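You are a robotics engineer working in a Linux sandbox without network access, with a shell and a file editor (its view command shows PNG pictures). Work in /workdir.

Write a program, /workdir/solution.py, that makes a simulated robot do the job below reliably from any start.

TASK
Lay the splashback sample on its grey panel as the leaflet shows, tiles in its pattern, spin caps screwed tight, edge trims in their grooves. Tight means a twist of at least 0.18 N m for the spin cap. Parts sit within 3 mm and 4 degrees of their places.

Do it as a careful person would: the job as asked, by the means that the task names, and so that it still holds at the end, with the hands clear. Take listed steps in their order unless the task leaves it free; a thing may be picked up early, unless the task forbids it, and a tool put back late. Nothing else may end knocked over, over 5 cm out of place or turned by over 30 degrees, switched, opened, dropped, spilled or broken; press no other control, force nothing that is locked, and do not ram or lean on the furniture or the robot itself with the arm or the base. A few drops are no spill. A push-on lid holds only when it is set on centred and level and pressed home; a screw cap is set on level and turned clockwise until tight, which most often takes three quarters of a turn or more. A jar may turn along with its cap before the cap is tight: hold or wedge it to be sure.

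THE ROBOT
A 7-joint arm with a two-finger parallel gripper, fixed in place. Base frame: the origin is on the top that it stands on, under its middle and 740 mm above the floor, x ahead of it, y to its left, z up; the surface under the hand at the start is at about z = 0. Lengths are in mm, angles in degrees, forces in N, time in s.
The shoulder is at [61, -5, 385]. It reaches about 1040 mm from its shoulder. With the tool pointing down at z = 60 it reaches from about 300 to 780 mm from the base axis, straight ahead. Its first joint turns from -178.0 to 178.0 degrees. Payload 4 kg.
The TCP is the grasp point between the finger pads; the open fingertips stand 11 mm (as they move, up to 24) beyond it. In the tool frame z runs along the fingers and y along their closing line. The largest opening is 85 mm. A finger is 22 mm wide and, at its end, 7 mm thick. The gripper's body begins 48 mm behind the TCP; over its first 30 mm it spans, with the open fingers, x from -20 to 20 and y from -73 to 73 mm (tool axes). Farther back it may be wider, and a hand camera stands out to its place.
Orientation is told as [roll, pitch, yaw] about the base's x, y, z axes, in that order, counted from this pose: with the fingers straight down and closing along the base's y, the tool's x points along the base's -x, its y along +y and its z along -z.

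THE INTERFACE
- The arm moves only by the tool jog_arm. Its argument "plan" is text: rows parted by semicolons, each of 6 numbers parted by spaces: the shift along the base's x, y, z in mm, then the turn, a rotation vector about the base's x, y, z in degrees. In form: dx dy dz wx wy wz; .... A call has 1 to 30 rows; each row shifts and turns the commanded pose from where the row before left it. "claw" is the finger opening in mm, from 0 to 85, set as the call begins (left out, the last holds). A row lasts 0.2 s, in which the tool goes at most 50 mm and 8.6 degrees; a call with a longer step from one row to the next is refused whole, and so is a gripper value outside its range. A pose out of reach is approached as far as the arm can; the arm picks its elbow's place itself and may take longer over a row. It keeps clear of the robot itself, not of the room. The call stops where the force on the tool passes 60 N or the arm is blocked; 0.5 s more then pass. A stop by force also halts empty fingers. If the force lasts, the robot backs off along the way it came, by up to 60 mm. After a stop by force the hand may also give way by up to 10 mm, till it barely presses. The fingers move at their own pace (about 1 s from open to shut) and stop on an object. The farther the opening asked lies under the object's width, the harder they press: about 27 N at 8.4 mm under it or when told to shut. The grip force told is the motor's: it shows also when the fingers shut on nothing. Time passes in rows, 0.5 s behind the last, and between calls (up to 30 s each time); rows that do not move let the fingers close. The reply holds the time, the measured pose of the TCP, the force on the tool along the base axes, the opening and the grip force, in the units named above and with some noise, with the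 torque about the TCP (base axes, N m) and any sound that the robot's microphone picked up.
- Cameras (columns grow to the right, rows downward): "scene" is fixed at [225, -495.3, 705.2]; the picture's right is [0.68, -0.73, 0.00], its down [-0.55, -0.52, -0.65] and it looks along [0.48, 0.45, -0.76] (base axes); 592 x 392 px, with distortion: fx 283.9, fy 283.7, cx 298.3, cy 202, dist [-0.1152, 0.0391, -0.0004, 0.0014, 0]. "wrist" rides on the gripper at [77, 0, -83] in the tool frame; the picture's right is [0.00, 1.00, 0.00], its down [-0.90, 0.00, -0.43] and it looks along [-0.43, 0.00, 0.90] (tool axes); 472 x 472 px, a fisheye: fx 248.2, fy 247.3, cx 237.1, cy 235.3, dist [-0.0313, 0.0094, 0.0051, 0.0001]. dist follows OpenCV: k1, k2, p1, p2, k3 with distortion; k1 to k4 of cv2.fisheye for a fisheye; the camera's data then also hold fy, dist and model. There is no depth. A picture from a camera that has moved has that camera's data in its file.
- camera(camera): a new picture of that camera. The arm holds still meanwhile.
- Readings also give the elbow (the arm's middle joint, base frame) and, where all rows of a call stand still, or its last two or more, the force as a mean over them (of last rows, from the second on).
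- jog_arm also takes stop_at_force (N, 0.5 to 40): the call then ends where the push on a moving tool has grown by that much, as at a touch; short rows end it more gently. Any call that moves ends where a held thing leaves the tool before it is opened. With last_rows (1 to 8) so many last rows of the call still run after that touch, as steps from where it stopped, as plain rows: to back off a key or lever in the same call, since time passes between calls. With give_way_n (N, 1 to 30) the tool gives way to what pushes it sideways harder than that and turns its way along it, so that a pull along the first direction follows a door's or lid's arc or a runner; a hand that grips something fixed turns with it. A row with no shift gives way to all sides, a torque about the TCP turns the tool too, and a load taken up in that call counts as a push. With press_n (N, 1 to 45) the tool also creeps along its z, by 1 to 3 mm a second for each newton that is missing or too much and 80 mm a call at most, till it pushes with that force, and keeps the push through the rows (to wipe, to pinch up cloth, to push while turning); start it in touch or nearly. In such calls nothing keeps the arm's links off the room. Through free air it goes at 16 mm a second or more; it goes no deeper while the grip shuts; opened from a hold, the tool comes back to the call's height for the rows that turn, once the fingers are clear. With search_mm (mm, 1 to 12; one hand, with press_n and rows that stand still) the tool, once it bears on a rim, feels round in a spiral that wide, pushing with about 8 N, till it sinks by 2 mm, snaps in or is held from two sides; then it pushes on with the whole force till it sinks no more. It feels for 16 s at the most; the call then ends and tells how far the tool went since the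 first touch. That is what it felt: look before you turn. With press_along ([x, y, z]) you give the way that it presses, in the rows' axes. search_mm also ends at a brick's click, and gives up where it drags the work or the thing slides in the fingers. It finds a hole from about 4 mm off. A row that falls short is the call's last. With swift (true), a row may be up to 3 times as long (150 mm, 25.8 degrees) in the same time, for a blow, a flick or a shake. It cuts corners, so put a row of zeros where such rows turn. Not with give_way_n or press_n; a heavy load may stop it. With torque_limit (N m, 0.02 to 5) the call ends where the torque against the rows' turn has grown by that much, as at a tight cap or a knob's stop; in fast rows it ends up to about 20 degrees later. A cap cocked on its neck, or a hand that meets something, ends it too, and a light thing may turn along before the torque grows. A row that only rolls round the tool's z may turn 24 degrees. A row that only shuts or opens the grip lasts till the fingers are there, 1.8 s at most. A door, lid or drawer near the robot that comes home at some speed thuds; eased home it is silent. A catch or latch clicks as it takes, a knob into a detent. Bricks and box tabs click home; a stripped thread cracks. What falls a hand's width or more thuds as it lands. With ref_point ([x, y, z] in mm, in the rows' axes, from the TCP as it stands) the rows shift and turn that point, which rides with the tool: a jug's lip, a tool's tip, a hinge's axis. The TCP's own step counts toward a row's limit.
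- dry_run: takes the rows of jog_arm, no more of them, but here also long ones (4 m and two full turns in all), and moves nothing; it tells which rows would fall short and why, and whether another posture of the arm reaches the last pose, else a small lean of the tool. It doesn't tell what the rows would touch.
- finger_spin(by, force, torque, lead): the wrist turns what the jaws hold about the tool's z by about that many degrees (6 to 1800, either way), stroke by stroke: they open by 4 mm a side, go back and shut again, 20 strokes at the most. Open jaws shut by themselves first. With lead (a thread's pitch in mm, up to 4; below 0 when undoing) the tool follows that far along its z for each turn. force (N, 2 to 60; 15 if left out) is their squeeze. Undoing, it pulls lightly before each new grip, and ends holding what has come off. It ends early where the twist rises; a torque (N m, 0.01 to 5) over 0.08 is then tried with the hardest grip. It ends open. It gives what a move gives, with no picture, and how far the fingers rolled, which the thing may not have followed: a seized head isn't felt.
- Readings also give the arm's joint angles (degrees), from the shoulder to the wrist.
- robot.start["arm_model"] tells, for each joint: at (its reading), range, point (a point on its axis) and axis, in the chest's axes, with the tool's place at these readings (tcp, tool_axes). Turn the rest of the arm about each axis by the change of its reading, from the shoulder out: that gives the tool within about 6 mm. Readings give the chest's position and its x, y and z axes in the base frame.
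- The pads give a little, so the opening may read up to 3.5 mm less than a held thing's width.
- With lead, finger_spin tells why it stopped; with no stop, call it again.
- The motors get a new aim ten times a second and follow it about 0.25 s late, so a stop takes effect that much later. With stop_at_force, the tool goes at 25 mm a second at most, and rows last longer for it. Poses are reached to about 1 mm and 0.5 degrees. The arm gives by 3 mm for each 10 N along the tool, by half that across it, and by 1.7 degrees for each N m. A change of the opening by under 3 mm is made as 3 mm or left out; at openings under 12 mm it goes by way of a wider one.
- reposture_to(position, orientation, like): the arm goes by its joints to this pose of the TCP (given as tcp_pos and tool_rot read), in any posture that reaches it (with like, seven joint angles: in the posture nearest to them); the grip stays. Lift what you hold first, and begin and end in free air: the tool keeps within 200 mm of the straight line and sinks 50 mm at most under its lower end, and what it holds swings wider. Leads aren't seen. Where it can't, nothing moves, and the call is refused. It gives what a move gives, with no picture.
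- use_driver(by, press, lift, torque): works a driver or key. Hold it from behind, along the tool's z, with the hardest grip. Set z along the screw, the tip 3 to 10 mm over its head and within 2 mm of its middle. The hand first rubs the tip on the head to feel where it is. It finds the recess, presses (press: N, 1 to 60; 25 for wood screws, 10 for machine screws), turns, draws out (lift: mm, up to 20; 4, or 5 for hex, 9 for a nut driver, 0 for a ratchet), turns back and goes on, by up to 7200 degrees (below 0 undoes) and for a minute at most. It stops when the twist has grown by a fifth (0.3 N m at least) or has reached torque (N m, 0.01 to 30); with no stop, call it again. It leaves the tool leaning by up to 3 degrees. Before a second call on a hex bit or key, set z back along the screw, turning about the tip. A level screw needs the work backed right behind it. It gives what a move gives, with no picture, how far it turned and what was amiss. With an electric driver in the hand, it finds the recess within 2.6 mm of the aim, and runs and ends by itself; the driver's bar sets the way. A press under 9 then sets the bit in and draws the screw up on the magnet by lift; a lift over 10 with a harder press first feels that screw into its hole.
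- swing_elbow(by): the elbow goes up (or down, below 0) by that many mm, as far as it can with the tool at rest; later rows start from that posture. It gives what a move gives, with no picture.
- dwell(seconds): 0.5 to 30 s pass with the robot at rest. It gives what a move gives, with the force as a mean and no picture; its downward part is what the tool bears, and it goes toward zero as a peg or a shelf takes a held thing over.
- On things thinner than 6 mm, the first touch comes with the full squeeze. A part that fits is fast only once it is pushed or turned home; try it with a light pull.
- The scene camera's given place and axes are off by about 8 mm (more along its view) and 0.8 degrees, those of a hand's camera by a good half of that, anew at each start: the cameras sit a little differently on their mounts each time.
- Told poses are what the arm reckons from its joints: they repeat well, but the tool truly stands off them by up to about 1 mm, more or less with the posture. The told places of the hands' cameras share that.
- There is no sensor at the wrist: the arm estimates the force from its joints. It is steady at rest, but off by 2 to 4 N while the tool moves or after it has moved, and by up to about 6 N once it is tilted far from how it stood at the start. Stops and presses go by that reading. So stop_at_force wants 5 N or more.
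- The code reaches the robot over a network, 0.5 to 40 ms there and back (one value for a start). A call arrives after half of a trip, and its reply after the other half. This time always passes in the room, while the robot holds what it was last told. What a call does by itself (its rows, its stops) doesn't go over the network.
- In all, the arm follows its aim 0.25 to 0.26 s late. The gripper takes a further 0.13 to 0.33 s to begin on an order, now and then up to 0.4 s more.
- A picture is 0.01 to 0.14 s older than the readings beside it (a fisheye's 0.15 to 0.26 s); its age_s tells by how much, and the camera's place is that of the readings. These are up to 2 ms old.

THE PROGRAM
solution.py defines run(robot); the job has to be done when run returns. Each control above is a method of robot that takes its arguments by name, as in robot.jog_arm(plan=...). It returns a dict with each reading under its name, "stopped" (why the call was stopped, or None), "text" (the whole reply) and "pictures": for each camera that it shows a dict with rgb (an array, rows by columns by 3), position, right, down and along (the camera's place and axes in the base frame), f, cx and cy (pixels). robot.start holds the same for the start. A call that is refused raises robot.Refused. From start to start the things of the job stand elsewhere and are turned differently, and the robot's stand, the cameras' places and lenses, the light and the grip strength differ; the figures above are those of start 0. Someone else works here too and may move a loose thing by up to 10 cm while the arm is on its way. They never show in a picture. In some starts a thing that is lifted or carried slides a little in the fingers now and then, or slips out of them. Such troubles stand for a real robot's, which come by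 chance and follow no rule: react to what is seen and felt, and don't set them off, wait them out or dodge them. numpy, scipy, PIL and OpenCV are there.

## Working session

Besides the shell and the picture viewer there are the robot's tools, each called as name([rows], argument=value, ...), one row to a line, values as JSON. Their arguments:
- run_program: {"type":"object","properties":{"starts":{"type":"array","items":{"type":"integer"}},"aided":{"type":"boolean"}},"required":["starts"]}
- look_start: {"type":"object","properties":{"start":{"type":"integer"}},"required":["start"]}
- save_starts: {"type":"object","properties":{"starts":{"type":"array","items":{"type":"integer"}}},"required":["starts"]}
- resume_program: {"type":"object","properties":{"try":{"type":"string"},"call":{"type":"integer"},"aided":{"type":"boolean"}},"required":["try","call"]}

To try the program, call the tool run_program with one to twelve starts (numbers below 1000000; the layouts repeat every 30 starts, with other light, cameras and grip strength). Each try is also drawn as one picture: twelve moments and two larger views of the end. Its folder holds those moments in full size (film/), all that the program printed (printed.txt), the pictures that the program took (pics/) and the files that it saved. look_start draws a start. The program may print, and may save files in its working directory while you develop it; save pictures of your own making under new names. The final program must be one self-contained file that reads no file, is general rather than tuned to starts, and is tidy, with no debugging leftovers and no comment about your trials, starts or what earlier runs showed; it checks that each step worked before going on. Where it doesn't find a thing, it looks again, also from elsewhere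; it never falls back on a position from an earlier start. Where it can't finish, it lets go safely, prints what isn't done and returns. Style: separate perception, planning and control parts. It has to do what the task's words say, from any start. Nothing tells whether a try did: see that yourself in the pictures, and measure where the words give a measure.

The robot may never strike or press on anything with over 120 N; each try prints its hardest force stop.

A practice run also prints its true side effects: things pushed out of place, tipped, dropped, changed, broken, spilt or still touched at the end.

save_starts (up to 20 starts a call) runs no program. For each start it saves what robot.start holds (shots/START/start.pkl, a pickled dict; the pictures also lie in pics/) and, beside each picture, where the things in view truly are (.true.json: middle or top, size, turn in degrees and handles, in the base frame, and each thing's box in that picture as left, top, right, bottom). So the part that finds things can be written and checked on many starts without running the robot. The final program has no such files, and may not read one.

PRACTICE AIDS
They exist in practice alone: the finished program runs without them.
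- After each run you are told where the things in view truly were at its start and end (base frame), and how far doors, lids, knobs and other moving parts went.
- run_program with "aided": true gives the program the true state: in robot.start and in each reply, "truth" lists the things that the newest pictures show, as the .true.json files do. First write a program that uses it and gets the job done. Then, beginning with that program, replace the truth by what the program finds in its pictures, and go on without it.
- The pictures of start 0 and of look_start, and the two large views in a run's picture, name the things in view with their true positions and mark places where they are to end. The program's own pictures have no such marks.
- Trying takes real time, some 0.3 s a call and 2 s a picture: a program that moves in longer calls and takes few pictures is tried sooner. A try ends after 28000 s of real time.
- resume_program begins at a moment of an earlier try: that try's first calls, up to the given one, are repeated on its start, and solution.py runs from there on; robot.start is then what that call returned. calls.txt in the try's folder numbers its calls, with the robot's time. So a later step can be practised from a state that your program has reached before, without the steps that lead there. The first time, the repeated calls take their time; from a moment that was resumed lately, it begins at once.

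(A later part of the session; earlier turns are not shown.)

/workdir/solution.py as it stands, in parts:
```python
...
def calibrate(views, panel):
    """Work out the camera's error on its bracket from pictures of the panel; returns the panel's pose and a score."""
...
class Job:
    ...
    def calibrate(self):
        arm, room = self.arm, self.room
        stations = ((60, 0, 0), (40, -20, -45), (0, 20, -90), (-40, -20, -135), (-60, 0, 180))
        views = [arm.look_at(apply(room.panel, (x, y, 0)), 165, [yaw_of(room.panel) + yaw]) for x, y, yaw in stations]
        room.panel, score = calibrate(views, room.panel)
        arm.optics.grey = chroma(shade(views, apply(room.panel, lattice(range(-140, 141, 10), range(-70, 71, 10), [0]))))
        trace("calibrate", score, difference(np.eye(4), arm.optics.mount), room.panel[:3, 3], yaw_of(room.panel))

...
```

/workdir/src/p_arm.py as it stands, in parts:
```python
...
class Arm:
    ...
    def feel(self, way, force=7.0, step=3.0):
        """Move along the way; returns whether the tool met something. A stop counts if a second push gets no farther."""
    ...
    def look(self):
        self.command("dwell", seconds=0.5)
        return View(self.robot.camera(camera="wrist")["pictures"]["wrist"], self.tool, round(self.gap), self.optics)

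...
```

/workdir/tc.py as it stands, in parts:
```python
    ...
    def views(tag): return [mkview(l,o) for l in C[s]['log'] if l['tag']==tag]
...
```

```bash
cd /workdir && wc -l src/* && cat mk.sh && grep -n "trace(\|mark(\|true_near\|truth" src/*.py | grep -v x_exp
```

```text
    91 src/a_head.py
   279 src/b_shapes.py
   107 src/c_cam.py
    87 src/d_fit.py
   136 src/e_find.py
   446 src/f_room.py
    74 src/k_kin.py
    93 src/l_route.py
   172 src/m_grasp.py
   281 src/n_plan.py
   141 src/p_arm.py
   504 src/r_job.py
    64 src/x_exp.py
     9 src/z_run.py
  2484 total
#!/bin/bash
cd /workdir; cat src/[a-w]_*.py src/x_exp.py $1 > solution.py; python3 -c "import ast;ast.parse(open('solution.py').read())"
src/r_job.py:47:        trace("calibrate", score, difference(np.eye(4), arm.optics.mount), room.panel[:3, 3], yaw_of(room.panel))
src/r_job.py:56:        trace("survey", {k: room.missing(k) for k in KIT if room.missing(k)})
src/r_job.py:77:        trace("examined", part.kind, there, part.score, part.middle, tilt_of(part.T), true_near(part.middle, part.kind.split()[-1]))
src/r_job.py:97:                trace("DOUBT", part.slot.name, part.slot.offset(part.T, room.panel))
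src/r_job.py:100:                    trace("OUT", part.slot.name, part.slot.offset(part.T, room.panel))
src/r_job.py:135:            trace("pick", part.kind, part.middle, tilt_of(part.T), part.score, difference(before, part.T), true_near(part.middle, part.kind.split()[-1]))
src/r_job.py:169:        trace("sight", score, difference(inverse(arm.grasp.H), inverse(H)))
src/r_job.py:217:        trace("put down", part.kind, part.middle, true_near(part.middle))
src/r_job.py:243:        trace("shoved", part.kind, plan.way, plan.shift, [(p.middle.round(1), true_near(p.middle)) for p in self.room.loose(part.kind)])
src/r_job.py:250:        trace("panel", score, difference(self.room.panel, panel))
src/r_job.py:281:        trace("touch", difference(inverse(before), inverse(arm.grasp.H)), (view.tool @ inverse(arm.grasp.H))[:3, 3], true_near(arm.part.middle, "trim"))
src/r_job.py:292:        trace("lowered", first, height, difference(arm.tool, seat))
src/r_job.py:302:            trace("slid", met, slot.offset(arm.tool @ inverse(arm.grasp.H), self.room.panel))
src/r_job.py:319:            trace("inserted", slot.offset(arm.part.T, room.panel), true_near(arm.part.middle, slot.name.split()[-1]))
src/r_job.py:346:        trace("RESULT", slot.name, part.score, slot.offset(part.T, room.panel), part.middle, true_near(part.middle, slot.name.split()[-1]))
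src/r_job.py:353:            trace("nudge", push, stop and lean_of(stop.tool))
src/r_job.py:365:        trace("cap", score, T[:3, 3] - seat[:3, 3])
src/r_job.py:382:        trace("stroke", turned, arm.state["torque"])
src/r_job.py:433:        trace("plan", plan.cost, "slot" if plan.goal.slot else "park", lean_of(plan.pick.tool), lean_of(plan.place.tool), plan.grasp.width)
src/r_job.py:480:            mark(self, slot)
src/r_job.py:492:                trace("TROUBLE", trouble)
```

```bash
cd /workdir && cat src/r_job.py
```

```text
# ========================================================================= the job

SURVEY = ((-300, -290), (-430, -130), (-290, -60), (0, -290), (260, -330), (410, -280), (300, -140), (440, -50), (300, 10))
FARTHER = ((-430, -300), (-330, 60), (-120, -150), (120, -150), (130, -320), (540, -170), (300, -440), (-330, -440), (420, 100), (-480, 30))
THREAD, CAP_WIDTH, TWIST = 3.0, 27.3, 0.35      # the cap's pitch and width, and the torque in N m at which its last strokes end
PATIENCE = 25                                   # steps for one place


class Job:
    def __init__(self, robot):
        self.room = Room()
        router = Router(Kinematics(robot.start), self.room)
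        self.planner, self.arm = Planner(router), Arm(robot, router)
        self.slots, self.taken_from = [], None

    # ---- getting to know the bench

    def find_work(self):
        """Find the panel and the leaflet, and read the pattern."""
        arm, room = self.arm, self.room
        arm.follow([shifted(arm.aim, Z * max(0, 340 - arm.aim[2, 3]))], claw=85.0)
        for bearing in (0, 40, -40, 80, -80):
            panel, score = find_panel([arm.look_at(turn(Z, bearing) @ X * 370, 430)])
            if score < SURE:
                continue
            views = []
            for x, y in ((-70, 70), (90, 70), (100, 140), (-20, 0)):
                views.append(arm.look_at(apply(panel, (x, y, -PANEL_TOP)), 400))
                panel, score = calibrate(views, panel)
                if score < SURE:
                    break
                leaflet, score = find_leaflet(views, panel)
                pattern = read_pattern(views, leaflet)
                if len(views) > 1 and score > SURE and pattern:
                    room.panel, room.leaflet, room.unexplored, self.slots = panel, leaflet, 64.0, slots_for(pattern)
                    return
        raise Trouble("the panel and the leaflet were not found")

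    def calibrate(self):
        arm, room = self.arm, self.room
        stations = ((60, 0, 0), (40, -20, -45), (0, 20, -90), (-40, -20, -135), (-60, 0, 180))
        views = [arm.look_at(apply(room.panel, (x, y, 0)), 165, [yaw_of(room.panel) + yaw]) for x, y, yaw in stations]
        room.panel, score = calibrate(views, room.panel)
        arm.optics.grey = chroma(shade(views, apply(room.panel, lattice(range(-140, 141, 10), range(-70, 71, 10), [0]))))
        trace("calibrate", score, difference(np.eye(4), arm.optics.mount), room.panel[:3, 3], yaw_of(room.panel))

    def survey(self):
        arm, room = self.arm, self.room
        heading = yaw_of(room.leaflet)
        views = [arm.look_at(apply(room.leaflet, (x, y, 0)), 270, [heading, heading + 180]) for x, y in SURVEY]
        room.trays = [(shape, find_tray(shape, views, room.leaflet, side)[0]) for shape, side in ((TILE_TRAY, -1), (PARTS_TRAY, 1))]
        review(views, room)
        room.unexplored = 0.0
        trace("survey", {k: room.missing(k) for k in KIT if room.missing(k)})

    def look_around(self, point, height=210.0):
        """Two pictures of the point, from different sides."""
        first = self.arm.look_at(point + Z * 10, height)
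        side = unit(np.cross(Z, point)) * 45
        return [first, self.arm.look_at(point + side * np.sign(side @ (point - first.pose[:3, 3]) + 1e-6), height - 30, [yaw_of(first.tool) + d for d in (90, 270)])]

    def examine(self, part):
        """Look closely at a part, a trim from its sides and ends; returns whether it is there. If not, it is forgotten."""
        part.studied = True
        if part.shape.ends:
            for _ in range(2):
                end, point = part.shape.points[:, 0].max() + 40, part.middle + Z * 5
                stations = [(yaw_of(part.T) + turned, distance) for turned, distance in ((0, end), (90, 55), (180, end), (270, 55))]
                views = [self.arm.look_at(point - turn(Z, yaw) @ X * distance, 155, [yaw]) for yaw, distance in stations]
                there = study(part, views, self.room)
                if not there or part.score > 1.7 * SURE or np.linalg.norm(part.middle + Z * 5 - point) < 10:
                    break
        else:
            there = track(part, self.look_around(part.middle, 170), self.room)
        trace("examined", part.kind, there, part.score, part.middle, tilt_of(part.T), true_near(part.middle, part.kind.split()[-1]))
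        if not there:
            self.room.forget(part)
            self.room.phantoms += [part] * part.doubtful
        return there

    def inspect(self):
        """Look at the sample: find the panel if it has been moved, and take note of the parts that are no longer in their places."""
        room = self.room
        views = [self.arm.look_at(apply(room.panel, (x, 0, 0)), 215) for x in (-70, 70, 0)]
        panel, score = track_panel(views, room)
        if score < SURE:
            raise Trouble("the panel is not in sight")
        room.move_panel(panel)
        review(views, room)
        for slot in self.open_slots():
            if slot.shape.ends and room.missing(slot.kind) > 0 and in_groove(slot, views, room):
                room.parts.append(Part(slot.kind, room.panel @ slot.local, SURE))
        for part in [part for part in room.parts if part.slot and part.kind != "cap"]:
            if not (in_groove(part.slot, views, room, part) if part.shape.ends else track(part, views, room) and part.slot.holds(part.T, room.panel)):
                trace("DOUBT", part.slot.name, part.slot.offset(part.T, room.panel))
                part.T = room.panel @ part.slot.local
                if self.examine(part) and not part.slot.holds(part.T, room.panel, 1.15):
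                    trace("OUT", part.slot.name, part.slot.offset(part.T, room.panel))
                    part.slot = None
            if part.slot:
                part.T = room.panel @ part.slot.local

    def find(self, kind):
        """Make sure that a loose part of the kind is known, looking farther and farther from its tray or from where it was lost."""
        room, (_, tray) = self.room, self.room.trays[kind not in COLOURS]
        origin = self.arm.tool if any(part.kind == kind for part in room.dropped) else tray
        stations = sorted(apply(room.leaflet, [(x, y, 0) for x, y in SURVEY + FARTHER]), key=lambda point: np.hypot(*(point - origin[:3, 3])[:2]))
        for point in stations:
            for part in sorted(room.loose(), key=lambda part: -part.score):
                if part in room.parts and part.shape.ends and not part.studied and not part.shape.stands_tall(part.T) \
                        and (part.kind == kind or room.on_panel(part) or (part.doubtful and "trim" in kind)):
                    self.examine(part)
            if room.loose(kind):
                return
            with contextlib.suppress(NoWay):
                review(self.look_around(point, 250), room)
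        room.phantoms.clear()

    # ---- taking and putting down

    def pick(self, plan):
        """Take the part, after a close look at it; returns the plan as it stands after that look."""
        arm, room, planner, part = self.arm, self.room, self.planner, plan.part
        arm.grip(85)
        views = [] if part.shape.ends else [arm.look_at(part.middle, 180, [yaw_of(plan.pick.tool) + 180 + d for d in (45, -45)])]
        for _ in range(3):
            arm.travel([plan.pick.posture])
            views.append(arm.look())
            before = part.T
            if not (track(part, views[-1:], room) and track(part, views, room)):
                room.forget(part)
                raise Trouble(f"the {part.shape.name} is no longer where it was")
            trace("pick", part.kind, part.middle, tilt_of(part.T), part.score, difference(before, part.T), true_near(part.middle, part.kind.split()[-1]))
            same = planner.transfers(part, planner.picks(part, part.T, arm.joints, [plan.grasp]), plan.goal)
            plan = next(iter(same or planner.transfers(part, planner.picks(part, part.T, arm.joints), plan.goal)), None)
            if not plan:
                raise Trouble(f"the {part.shape.name} cannot be taken as planned")
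            if np.abs(plan.pick.posture - arm.joints).max() < 12:
                break
        part.tried, part.studied = part.tried + [plan.grasp], False
        arm.grip(plan.pick.opening)
        arm.move(shifted(plan.pick.tool, plan.pick.way))
        arm.feel(-plan.pick.way, 9.0, 5.0)
        if apart(arm.tool, plan.pick.tool)[0] > 3.5:
            raise Trouble(f"the fingers met something on their way to the {part.shape.name}")
        arm.grip(0)
        if arm.gap < 2 or arm.gap > plan.grasp.width + 2.5:
            if arm.gap < 2 and part.paint == "grey" and room.on_panel(part):
                room.phantoms.append(part)
            if part in room.phantoms or part.shape.stands_tall(part.T):
                room.forget(part)
            raise Trouble(f"the fingers did not shut on the {part.shape.name}")
        if arm.gap < plan.grasp.width - 2.5:        # held by some edge: that will do to bring it into the open
            plan = plan._replace(grasp=plan.grasp._replace(width=arm.gap, exact=False), goal=planner.parking(part, [part.shape.resting_turn(part.T)]))
            if arm.feel(Z * 6, 6.0, 2.0):
                raise Trouble(f"the fingers hold something other than the {part.shape.name}")
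        room.parts.remove(part)
        arm.part, arm.grasp, self.taken_from, part.tried = part, plan.grasp, part.T, []
        arm.move(shifted(arm.aim, Z * 12), shifted(arm.aim, plan.pick.way + Z * 5), step=8.0)
        return plan

    def sight(self):
        """Look at the held part; returns the picture and whether the part has moved in the fingers."""
        arm, view = self.arm, self.arm.look()
        H, score = in_hand(arm.part, arm.grasp.H, view)
        distance, angle = apart(inverse(H), inverse(arm.grasp.H))
        trace("sight", score, difference(inverse(arm.grasp.H), inverse(H)))
        if score > 0.7 * SURE:
            arm.grasp = arm.grasp._replace(H=H)
        arm.part.T = view.tool @ inverse(arm.grasp.H)
        return view, score > 0.7 * SURE and (distance > 5 or angle > 4)

    def carry(self, goal):
        """Bring the held part to the start of its way down to the goal; returns that transfer and a picture from there."""
        arm, planned = self.arm, self.arm.grasp
        moved = self.sight()[1]
        for _ in range(3):
            here = Stop(arm.tool, None, arm.joints, arm.gap)
            plans = self.planner.transfers(arm.part, [(0, arm.grasp, here)], goal, 3)
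            if not (plans or moved or goal.slot):
                plans = self.planner.transfers(arm.part, [(0, planned, here)], goal, 3)
            if not plans:
                break
            arm.travel(plan.place.posture for plan in plans)
            view, moved = self.sight()
            if not moved:
                return min(plans, key=lambda plan: np.abs(plan.place.posture - arm.joints).max()), view
        raise Trouble(f"the {arm.part.shape.name} cannot be put down as it is held")

    def release(self, stop):
        """Let go of the held part where it is and draw back; returns the part."""
        arm, part = self.arm, self.arm.part
        part.T = arm.tool @ inverse(arm.grasp.H)
        self.room.parts.append(part)
        arm.let_go(stop.opening)
        arm.follow([shifted(arm.aim, stop.way)], 8.0)
        arm.grip(85)
        return part

    def put_down(self, goal):
        """Set the held part on a free place. If it cannot rest as it is held, see where it falls."""
        arm = self.arm
        plan, _ = self.carry(goal)
        arm.move(shifted(plan.target @ arm.grasp.H, Z * 28))
        self.sight()
        arm.move(shifted(plan.target @ arm.grasp.H, Z * 22), step=6.0)
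        tall = arm.part.shape.stands_tall(plan.target)
        arm.feel(-Z * (62 if tall else 32), 6.0, 2.0)
        part = self.release(plan.place)
        if part.shape.slope(plan.target) > 2 or (abs(part.T[2, 3] - plan.target[2, 3]) > 6 and not tall):
            self.room.forget(part)
            review(self.look_around(part.middle * (1, 1, 0)), self.room)
        else:
            part.T = shifted(plan.target, (part.T - plan.target)[:3, 3] * (1, 1, 0))
        trace("put down", part.kind, part.middle, true_near(part.middle))

    def poke(self, stop, way, force, shift=0 * Z):
        """From the stop, push along the way with the shut fingertips, drag what they press on by the shift, and draw back."""
        arm = self.arm
        arm.grip(0)
        arm.travel([stop.posture])
        arm.move(shifted(stop.tool, stop.way * 0.3))
        arm.home_in(stop.tool)
        arm.feel(way, force, 1.5)
        if shift.any():
            arm.wipe(shift)
        back = shifted(arm.aim, -unit(way) * min(np.linalg.norm(way), 12))
        arm.follow([back, shifted(back, stop.way)], 8.0)
        arm.grip(85)

    def shove(self, plan):
        """Push or drag a part toward where it can be taken."""
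        part, before = plan.part, plan.part.middle
        if not self.examine(part) or np.linalg.norm(part.middle - before) > 2.5:
            return
        shift = (plan.way + plan.shift) * (1, 1, 0)
        self.planner.shoves.append((before, unit(shift)))
        self.poke(plan.stop, plan.way, 6.0 if plan.shift.any() else 10.0, plan.shift)
        self.room.forget(part)
        review(self.look_around(part.middle + shift), self.room)
        trace("shoved", part.kind, plan.way, plan.shift, [(p.middle.round(1), true_near(p.middle)) for p in self.room.loose(part.kind)])

    # ---- fitting parts into the sample

    def aim_at(self, view):
        """The panel's pose as the picture shows it. Part and panel are measured in one picture, so that the camera's errors cancel."""
        panel, score = track_panel([view], self.room, [box.grown(1.5) for box in self.arm.part.boxes()])
        trace("panel", score, difference(self.room.panel, panel))
        if score < 0.7 * SURE:
            raise Trouble("the panel is no longer where it was")
        self.room.move_panel(panel)
        return panel

    def hover(self, slot):
        """Bring the held part over its place, following the panel if it has been moved; returns the transfer, and its target on the panel."""
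        for _ in range(3):
            before = self.room.panel
            plan, view = self.carry(slot.goal(before))
            self.aim_at(view)
            if apart(before @ slot.local, self.room.panel @ slot.local)[0] < 8:
                return plan, inverse(before) @ plan.target
        raise Trouble("the panel does not keep its place")

    def take_aim(self, slot, local):
        """Measure the held part against the panel from close by.

        A trim hides its groove, so it is set down beside it. That also levels it and tells how deep it sits in the fingers.
        """
        arm = self.arm
        arm.move(shifted(self.room.panel @ slot.aside @ local @ arm.grasp.H, Z * (slot.entry + 9)))
        if not slot.shape.ends:
            self.aim_at(self.sight()[0])
            return
        if not arm.feel(-Z * (slot.entry + 20), 9.0, 2.0):
            raise Trouble("the trim does not meet the panel")
        view, before = arm.look(), arm.grasp.H
        arm.part.T = view.tool @ inverse(before)
        arm.grasp = arm.grasp._replace(H=on_tongue(arm.part, before, view, self.aim_at(view)))
        trace("touch", difference(inverse(before), inverse(arm.grasp.H)), (view.tool @ inverse(arm.grasp.H))[:3, 3], true_near(arm.part.middle, "trim"))
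        arm.move(shifted(arm.aim, Z * 6), step=4.0)

    def lower(self, slot, seat):
        """Lower the held part till the tool is at the seat or is stopped; returns how high it stays, and whether feeling round made it sink."""
        arm = self.arm
        arm.feel(Z * (seat[2, 3] - arm.tool[2, 3] - (0 if slot.cell[1] else 2.5)))
        first = arm.tool[2, 3] - seat[2, 3]
        if slot.shape is POST and first > 1.2:
            arm.wiggle_in()
        height = arm.tool[2, 3] - seat[2, 3]
        trace("lowered", first, height, difference(arm.tool, seat))
        return height, first - height > 3.5

    def slide_in(self, slot, start, way, seat):
        """Dip the held trim's front end into its groove, slide it along the way to the groove's end, and lower it level."""
        arm = self.arm
        dip = np.cross(Z, unit(way)) * np.degrees(4.5 / (2 * slot.shape.boxes[1].half[0]))
        arm.home_in(nudged(start, np.r_[Z * 2, dip]) @ arm.grasp.H)
        if self.lower(slot, seat)[0] < 4:
            met = arm.feel(2 * way, 6.0, 1.5)
            trace("slid", met, slot.offset(arm.tool @ inverse(arm.grasp.H), self.room.panel))
            arm.move(nudged(arm.aim @ inverse(arm.grasp.H), np.r_[-0.6 * unit(way), -dip]) @ arm.grasp.H, step=1.0)

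    def insert(self, slot):
        """Fit the held part into its place, and let go of it."""
        arm, room = self.arm, self.room
        plan, local = self.hover(slot)
        for count, (x, y) in enumerate(slot.tries):
            self.take_aim(slot, local)
            target, axes = room.panel @ local, (room.panel @ slot.local)[:3, :3]
            start, seat = shifted(target, axes @ (x, y, slot.entry + 3)), plan.goal.tools(target, arm.grasp)
            if slot.shape.ends and x:
                self.slide_in(slot, start, -x * axes[:, 0], seat)
            else:
                arm.home_in(start @ arm.grasp.H)
            height, sank = self.lower(slot, seat)
            self.sight()
            trace("inserted", slot.offset(arm.part.T, room.panel), true_near(arm.part.middle, slot.name.split()[-1]))
            if slot.shape is CAP and height < 6:
                arm.move(shifted(arm.aim, Z * (slot.entry + 15)), step=6.0)
                arm.grasp = arm.grasp._replace(H=END_FOR_END @ arm.grasp.H)
                raise Trouble("the cap does not catch on the thread: it is upside down")
            nearly = height < 11 and slot.within_reach(arm.part.T, room.panel) if slot.shape is TILE else slot.shape is POST and count > 1 and height < 8
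            if -5 < height < slot.slack or sank or nearly:
                self.check(self.release(plan.place), slot)
                return
            arm.move(shifted(arm.aim, Z * max(5, slot.entry + 9 - height)), step=6.0)
        raise Trouble(f"the {slot.name} does not go in")

    def check(self, part, slot):
        """Look at a part that has just been let go of in the sample."""
        arm, room = self.arm, self.room
        if slot.shape is CAP:
            self.cap_height(part, slot)
            return
        before = part.T
        part.T = min(lookalikes(part.shape, room.panel @ slot.local), key=lambda T: apart(T, before)[1])
        views = [arm.look(), arm.look_at(part.middle + unit(np.cross(Z, arm.tool[:3, 0])) * 40, 150, [yaw_of(arm.tool) + d for d in (90, 270)])]
        panel, score = track_panel(views, room)
        if score > SURE:
            room.move_panel(panel)
        if not (self.examine(part) if part.shape.ends else track(part, views, room, [before])):
            room.forget(part)
            raise Trouble(f"the {slot.name} is not in its place")
        trace("RESULT", slot.name, part.score, slot.offset(part.T, room.panel), part.middle, true_near(part.middle, slot.name.split()[-1]))

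    def align(self, part, slot):
        """Push a tile that lies nearly in its place till it sits well."""
        for _ in range(5):
            push = slot.within_reach(part.T, self.room.panel) and slot.correction(part.T, self.room.panel)
            stop = push and self.planner.push(part, *push, self.arm.joints)
            trace("nudge", push, stop and lean_of(stop.tool))
            if not stop:
                return
            _, direction, run_up = push
            self.poke(stop, direction * run_up, 16.0 if direction[2] else 8.0)
            self.check(part, slot)

    def cap_height(self, part, slot):
        """How high the cap stands above the tiles, by a picture; its pose is brought up to date."""
        view, seat = self.arm.look(), self.room.panel @ slot.local
        guesses = search(CAP, [seat], lattice((-1.5, 0, 1.5), (-1.5, 0, 1.5), np.arange(-2, slot.entry + 3)), [view], 1, "red")
        T, score = best_fit(CAP, guesses, [view], free=np.eye(6)[:3], stiffness=np.array([1, 1, 0.02]))
        trace("cap", score, T[:3, 3] - seat[:3, 3])
        if score < 0.7 * SURE:
            raise Trouble("the cap is not on its post")
        part.T = T
        return T[2, 3] - seat[2, 3]

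    def stroke(self, start, centre, sweep, opening, **limit):
        """Turn the cap by one stroke and go back with open fingers; returns how far it was turned."""
        def along(angle):
            return flat_pose(*(centre - Z * THREAD * angle / 360), -angle) @ inverse(pose(centre)) @ start

        arm = self.arm
        arm.grip(0)
        if abs(arm.gap - CAP_WIDTH) > 2.5:
            raise Trouble("the fingers did not shut on the cap")
        stopped = arm.follow([along(a) for a in np.linspace(0, sweep, sweep // 6 + 1)[1:]], turn_step=8.0, **limit)
        turned = float(np.clip(-difference(start, arm.aim)[5], 0, sweep - 1)) if stopped else sweep
        trace("stroke", turned, arm.state["torque"])
        arm.grip(opening)
        arm.follow([along(a) for a in np.linspace(turned, 0, int(turned / 7.5) + 2)[1:]], turn_step=8.0)
        return turned

    def tighten(self, part, slot):
        """Turn the cap clockwise till it is down on the tiles, and either resists twice in a row or has been turned well past that."""
        arm, seat = self.arm, self.room.panel @ slot.local
        stop, sweep = self.planner.strokes(seat, arm.joints)
        if not stop:
            raise Trouble("the cap is out of reach for turning")
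        arm.grip(stop.opening + 8)
        arm.travel([stop.posture])
        arm.move(shifted(stop.tool, Z * 12))
        arm.home_in(stop.tool)
        start, centre = arm.aim, seat[:3, 3] + (arm.aim - stop.tool)[:3, 3]
        height = self.cap_height(part, slot)
        for _ in range(6):
            last = height < 6
            left, resisted = 360 * (height + 2.5 if last else min(height - 4, 2 * THREAD)) / THREAD, 0
            while left > 0 and resisted < 2:
                turned = self.stroke(start, centre, sweep, stop.opening, **{"torque_limit": TWIST} if last else {})
                left, resisted = left - turned, resisted + 1 if turned < sweep else 0
            height = self.cap_height(part, slot)
            if last and height < 3:
                arm.grip(stop.opening + 8)
                arm.move(shifted(arm.aim, stop.way))
                part.T = seat
                return
        raise Trouble("the cap does not go down")

    # ---- the job, step by step

    def advance(self, slot):
        """Take one step toward filling the slot."""
        room = self.room
        self.find(slot.kind)
        for part in room.loose(slot.kind):
            if slot.within_reach(part.T, room.panel):
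                if slot.shape is CAP:
                    self.tighten(part, slot)
                if slot.shape is TILE:
                    self.align(part, slot)
                if slot.holds(part.T, room.panel):
                    part.T, part.slot = room.panel @ slot.local, slot
                    return
        plan = self.planner.next_step(slot, self.arm.joints)
        if not plan:
            raise Trouble(f"no {slot.shape.name} was found that can be taken")
        if isinstance(plan, Shove):
            return self.shove(plan)
        trace("plan", plan.cost, "slot" if plan.goal.slot else "park", lean_of(plan.pick.tool), lean_of(plan.place.tool), plan.grasp.width)
        plan = self.pick(plan)
        return self.insert(slot) if plan.goal.slot else self.put_down(plan.goal)

    def free_hand(self):
        """Put down what is held, or else open the fingers, and draw the hand up."""
        arm = self.arm
        if arm.part:
            arm.follow([shifted(arm.aim, Z * max(0, 85 - apply(arm.tool, arm.body)[:, 2].min()))], 10.0)
            self.sight()
            goal = self.planner.unloading(arm.part, arm.grasp, Stop(arm.tool, None, arm.joints, arm.gap))
            self.put_down(goal or Goal([(self.taken_from, 0)], PICK_RISE))
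        arm.grip(min(85, arm.gap + 10))
        arm.follow([shifted(arm.aim, Z * max(0, 110 - arm.tool[2, 3]))], 10.0)
        arm.grip(85)

    def recover(self):
        """After some trouble: free the hand, and see how things lie around it and, while a part is lost, back along its last way."""
        room, here, back = self.room, self.arm.tool[:3, 3], self.arm.came_from
        points = np.linspace(here, back, int(np.linalg.norm(here - back) / 130 + 1.5)) * (1, 1, 0)
        self.free_hand()
        for point in points:
            with contextlib.suppress(NoWay):
                views = self.look_around(point)
                track_trays(views, room, point)
                review(views, room)
            if not room.dropped:
                break
        if PANEL.boxes[0].moved(room.panel).distance(points).min() < 80:
            self.inspect()

    def open_slots(self):
        return [slot for slot in self.slots if not any(part.slot is slot for part in self.room.parts)]

    def work(self):
        self.find_work()
        self.calibrate()
        self.survey()
        self.assemble()

    def assemble(self):
        steps, troubled, inspected = collections.Counter(), False, False
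        while self.open_slots() or not inspected:
            slot = next(iter(self.open_slots()), None)
            steps[slot] += 1
            if steps[slot] > PATIENCE:
                raise Trouble("too many tries")
            mark(self, slot)
            try:
                if troubled:
                    troubled = False
                    self.recover()
                elif not slot or (slot.kind == "cap" and slot.name.startswith("far left") and steps[slot] == 1):
                    self.inspect()
                    inspected = not slot
                else:
                    self.advance(slot)
            except (Trouble, self.arm.robot.Refused) as trouble:
                print(f"{slot.name if slot else 'last look'}: {trouble}")
                trace("TROUBLE", trouble)
                troubled = True

    def finish(self):
        """Leave the hand empty and clear of the work, and tell what is not done."""
        for _ in range(3):
            try:
                self.free_hand()
                break
            except Trouble as trouble:
                print(f"letting go: {trouble}")
        undone = [slot.name for slot in self.open_slots()] if self.slots else ["the whole sample"]
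        print("Not done: " + ", ".join(undone) + "." if undone else "The sample is laid.")
```

```bash
cd /workdir && cat > build.py <<'EOF'
import glob, re, ast, sys
text = "".join(open(f).read() for f in sorted(glob.glob("src/[a-w]_*.py")) + ["src/z_run.py"])
text = "".join(l for l in text.splitlines(True) if not re.match(r"\s*(trace|mark)\(", l))
def sub(a, b):
    global text
    assert text.count(a) == 1, (a, text.count(a))
    text = text.replace(a, b)
sub("            views.append(arm.look())\n            before = part.T\n", "            views.append(arm.look())\n")
sub("met = arm.feel(2 * way", "arm.feel(2 * way")
sub("room.panel, score = calibrate(views, room.panel)", "room.panel, _ = calibrate(views, room.panel)")
ast.parse(text)
open(sys.argv[1] if len(sys.argv) > 1 else "solution.py", "w").write(text)
print(len(text.splitlines()), "lines")
EOF
python3 build.py final.py; python3 -m pyflakes final.py 2>&1 | head; cat src/a_head.py src/z_run.py src/p_arm.py
```

```text
2398 lines
python3.13: No module named pyflakes
"""Lay the splashback sample: posts, three rows of tiles, spin caps, edge trims.

Lengths are in mm, angles in degrees, poses are 4 x 4 matrices in the base frame.
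The file has five parts: geometry, perception, planning, control and the job itself.
"""
import collections
import contextlib
import functools
import itertools

import cv2
import numpy as np
from scipy import ndimage
from scipy.optimize import least_squares, linear_sum_assignment
from scipy.spatial.transform import Rotation

# ======================================================================== geometry

X, Y, Z = np.eye(3)
TOOL_DOWN = np.diag([-1.0, 1.0, -1.0])


def unit(v):
    v = np.asarray(v, float)
    return v / (np.linalg.norm(v, axis=-1, keepdims=True) + 1e-12)


def turn(axis, degrees=1.0):
    """Rotation matrix for the rotation vector axis * degrees."""
    return Rotation.from_rotvec(np.asarray(axis, float) * degrees, degrees=True).as_matrix()


def turn_vector(R):
    return Rotation.from_matrix(R).as_rotvec(degrees=True)


def pose(p=(0, 0, 0), R=np.eye(3)):
    T = np.eye(4)
    T[:3, :3], T[:3, 3] = R, p
    return T


def flat_pose(x, y, z, yaw):
    return pose((x, y, z), turn(Z, yaw))


def inverse(T):
    return pose(-T[:3, :3].T @ T[:3, 3], T[:3, :3].T)


def apply(T, points):
    return np.asarray(points, float) @ T[:3, :3].T + T[:3, 3]


def shifted(T, d):
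    """The pose moved along the base axes."""
    return pose(T[:3, 3] + d, T[:3, :3])


def yaw_of(T):
    return np.degrees(np.arctan2(T[1, 0], T[0, 0]))


def tilt_of(T):
    return np.degrees(np.arccos(np.clip(T[2, 2], -1, 1)))


def difference(A, B):
    """Shift and rotation vector, in base axes, that take pose A to pose B."""
    return np.r_[B[:3, 3] - A[:3, 3], turn_vector(B[:3, :3] @ A[:3, :3].T)]


def apart(A, B):
    """Distance and angle between two poses."""
    d = difference(A, B)
    return np.linalg.norm(d[:3]), np.linalg.norm(d[3:])


def between(A, B, share):
    d = difference(A, B) * share
    return pose(A[:3, 3] + d[:3], turn(d[3:]) @ A[:3, :3])


def pointing_down(p, yaw):
    return pose(p, turn(Z, yaw) @ TOOL_DOWN)


def fingertip(gap):
    """How far the fingertips stand beyond the TCP; they swing forward as they shut."""
    return np.sqrt(57.15 ** 2 - (gap / 2 - 5.3) ** 2) - 32.4



def run(robot):
    job = Job(robot)
    try:
        job.work()
    except Trouble as trouble:
        print(f"Giving up: {trouble}.")
    job.finish()


# ========================================================================= control

class Trouble(Exception):
    """A step did not go as planned."""


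class NoWay(Trouble):
    """The arm has not moved, because no clear way was found."""


class Arm:
    """The robot's controls. `aim` is the commanded pose, to which the rows of a jog add.

    `part` is what the hand holds and `grasp` how; every move checks that it is still there.
    """

    def __init__(self, robot, router):
        self.robot, self.router, self.state = robot, router, robot.start
        self.aim, self.optics = self.tool, Optics()
        self.part = self.grasp = None
        self.came_from = self.tool[:3, 3]

    @property
    def tool(self):
        return pose(self.state["tcp_pos"], Rotation.from_euler("xyz", self.state["tool_rot"], degrees=True).as_matrix() @ TOOL_DOWN)

    @property
    def joints(self):
        return np.array(self.state["joint angles"], float)

    @property
    def gap(self):
        return float(np.clip(self.state["finger_gap"], 0, 85))

    @property
    def body(self):
        """Points on the hand and on what it holds, in the tool frame."""
        hand = hand_points(round(self.gap), 11.0)
        return np.r_[hand, apply(inverse(self.grasp.H), self.part.shape.points[::3])] if self.part else hand

    def command(self, name, **arguments):
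        """Run a control; returns why it was stopped, or None."""
        self.came_from = self.tool[:3, 3]
        self.state = getattr(self.robot, name)(**arguments)
        stopped = self.state["stopped"] or ("it fell short" if apart(self.tool, self.aim)[0] > 6 else None)
        if stopped:
            self.aim = self.tool
        if self.part and self.gap < self.grasp.width - 4:
            self.router.room.forget(self.part)
            self.part = None
            raise Trouble("the part slipped out of the fingers")
        return stopped

    def follow(self, poses, step=20.0, turn_step=6.0, **options):
        """Move through the poses in straight lines, by at most so much a row; returns why it was stopped, or None."""
        rows = []
        for a, b in zip([self.aim] + poses, poses):
            distance, angle = apart(a, b)
            count = int(max(distance / step, angle / turn_step) + 0.999) or 1
            rows += [(difference(a, b) / count, between(a, b, (k + 1) / count)) for k in range(count)]
        for first in range(0, len(rows), 30):
            batch = rows[first:first + 30]
            self.aim = batch[-1][1]
            stopped = self.command("jog_arm", plan=";".join(" ".join("%.3f" % v for v in row) for row, _ in batch), **options)
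            if stopped:
                return stopped
        return None

    def move(self, *poses, step=15.0):
        if self.follow(list(poses), step):
            raise Trouble("the hand was stopped")

    def home_in(self, T):
        """Come down to the pose T, always by the same way, so that the joints' lag can be made up for."""
        aim = T
        for _ in range(4):
            self.move(nudged(aim, np.array([2, 2, 7, 0, 0, 1.0])), shifted(aim, Z * 5), aim, step=4.0)
            error = difference(self.tool, T)
            if np.linalg.norm(error[:2]) < 0.25 and abs(error[5]) < 0.15:
                return
            aim = nudged(aim, error)

    def feel(self, way, force=7.0, step=3.0):
        """Move along the way; returns whether the tool met something. A stop counts if a second push gets no farther."""
        end, stopped_at = shifted(self.aim, way), None
        while self.follow([end], step, stop_at_force=force):
            if stopped_at is not None and apart(stopped_at, self.tool)[0] < 2:
                return True
            stopped_at = self.tool
        return False

    def wiggle_in(self):
        """Press down and feel round in a spiral till the held part sinks."""
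        self.command("jog_arm", plan="0 0 0 0 0 0;0 0 0 0 0 0", press_n=12.0, search_mm=3.0, press_along=[0, 0, -1])
        self.aim = self.tool

    def wipe(self, shift):
        """Move by the level shift while pressing down."""
        self.follow([self.aim] * 4 + [shifted(self.aim, shift)], 4.0, press_n=10.0, press_along=[0, 0, -1])
        self.aim = self.tool

    def grip(self, gap):
        self.follow([self.aim], claw=float(np.clip(gap, 0, 85)))

    def let_go(self, gap):
        self.part = None
        self.grip(gap)

    def leg(self, a, b, halvings=3):
        """Go by the joints from posture a to b; returns why it was stopped, or None. A leg that is refused is halved, and in the end jogged."""
        before, T = self.aim, self.router.kinematics.forward(b[None])[0][0]
        angles = Rotation.from_matrix(T[:3, :3] @ TOOL_DOWN).as_euler("xyz", degrees=True)
        try:
            self.aim = T
            return self.command("reposture_to", position=T[:3, 3].tolist(), orientation=angles.tolist(), like=b.tolist())
        except self.robot.Refused:
            self.aim, middle = before, (a + b) / 2
        if halvings and np.abs(b - a).max() > 6:
            return self.leg(a, middle, halvings - 1) or self.leg(middle, b, halvings - 1)
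        return self.follow([T], 10.0)

    def travel(self, postures):
        """Go by the joints to the first of the postures to which there is a clear way."""
        for goal in itertools.islice(postures, 5):
            route = self.router.route(self.joints, goal, self.body)
            if route is not None and not any(self.leg(a, b) for a, b in zip([self.joints] + route, route)):
                return
            self.router.kinematics.shunned.append(goal)
            if route is not None:
                raise Trouble("the arm was stopped on its way")
        raise NoWay("there is no clear way")

    def look(self):
        self.command("dwell", seconds=0.5)
        return View(self.robot.camera(camera="wrist")["pictures"]["wrist"], self.tool, round(self.gap), self.optics)

    def look_at(self, point, height, yaws=None):
        self.travel(self.router.viewpoints(np.array(point, float), height, self.joints, self.body, yaws))
        return self.look()
```

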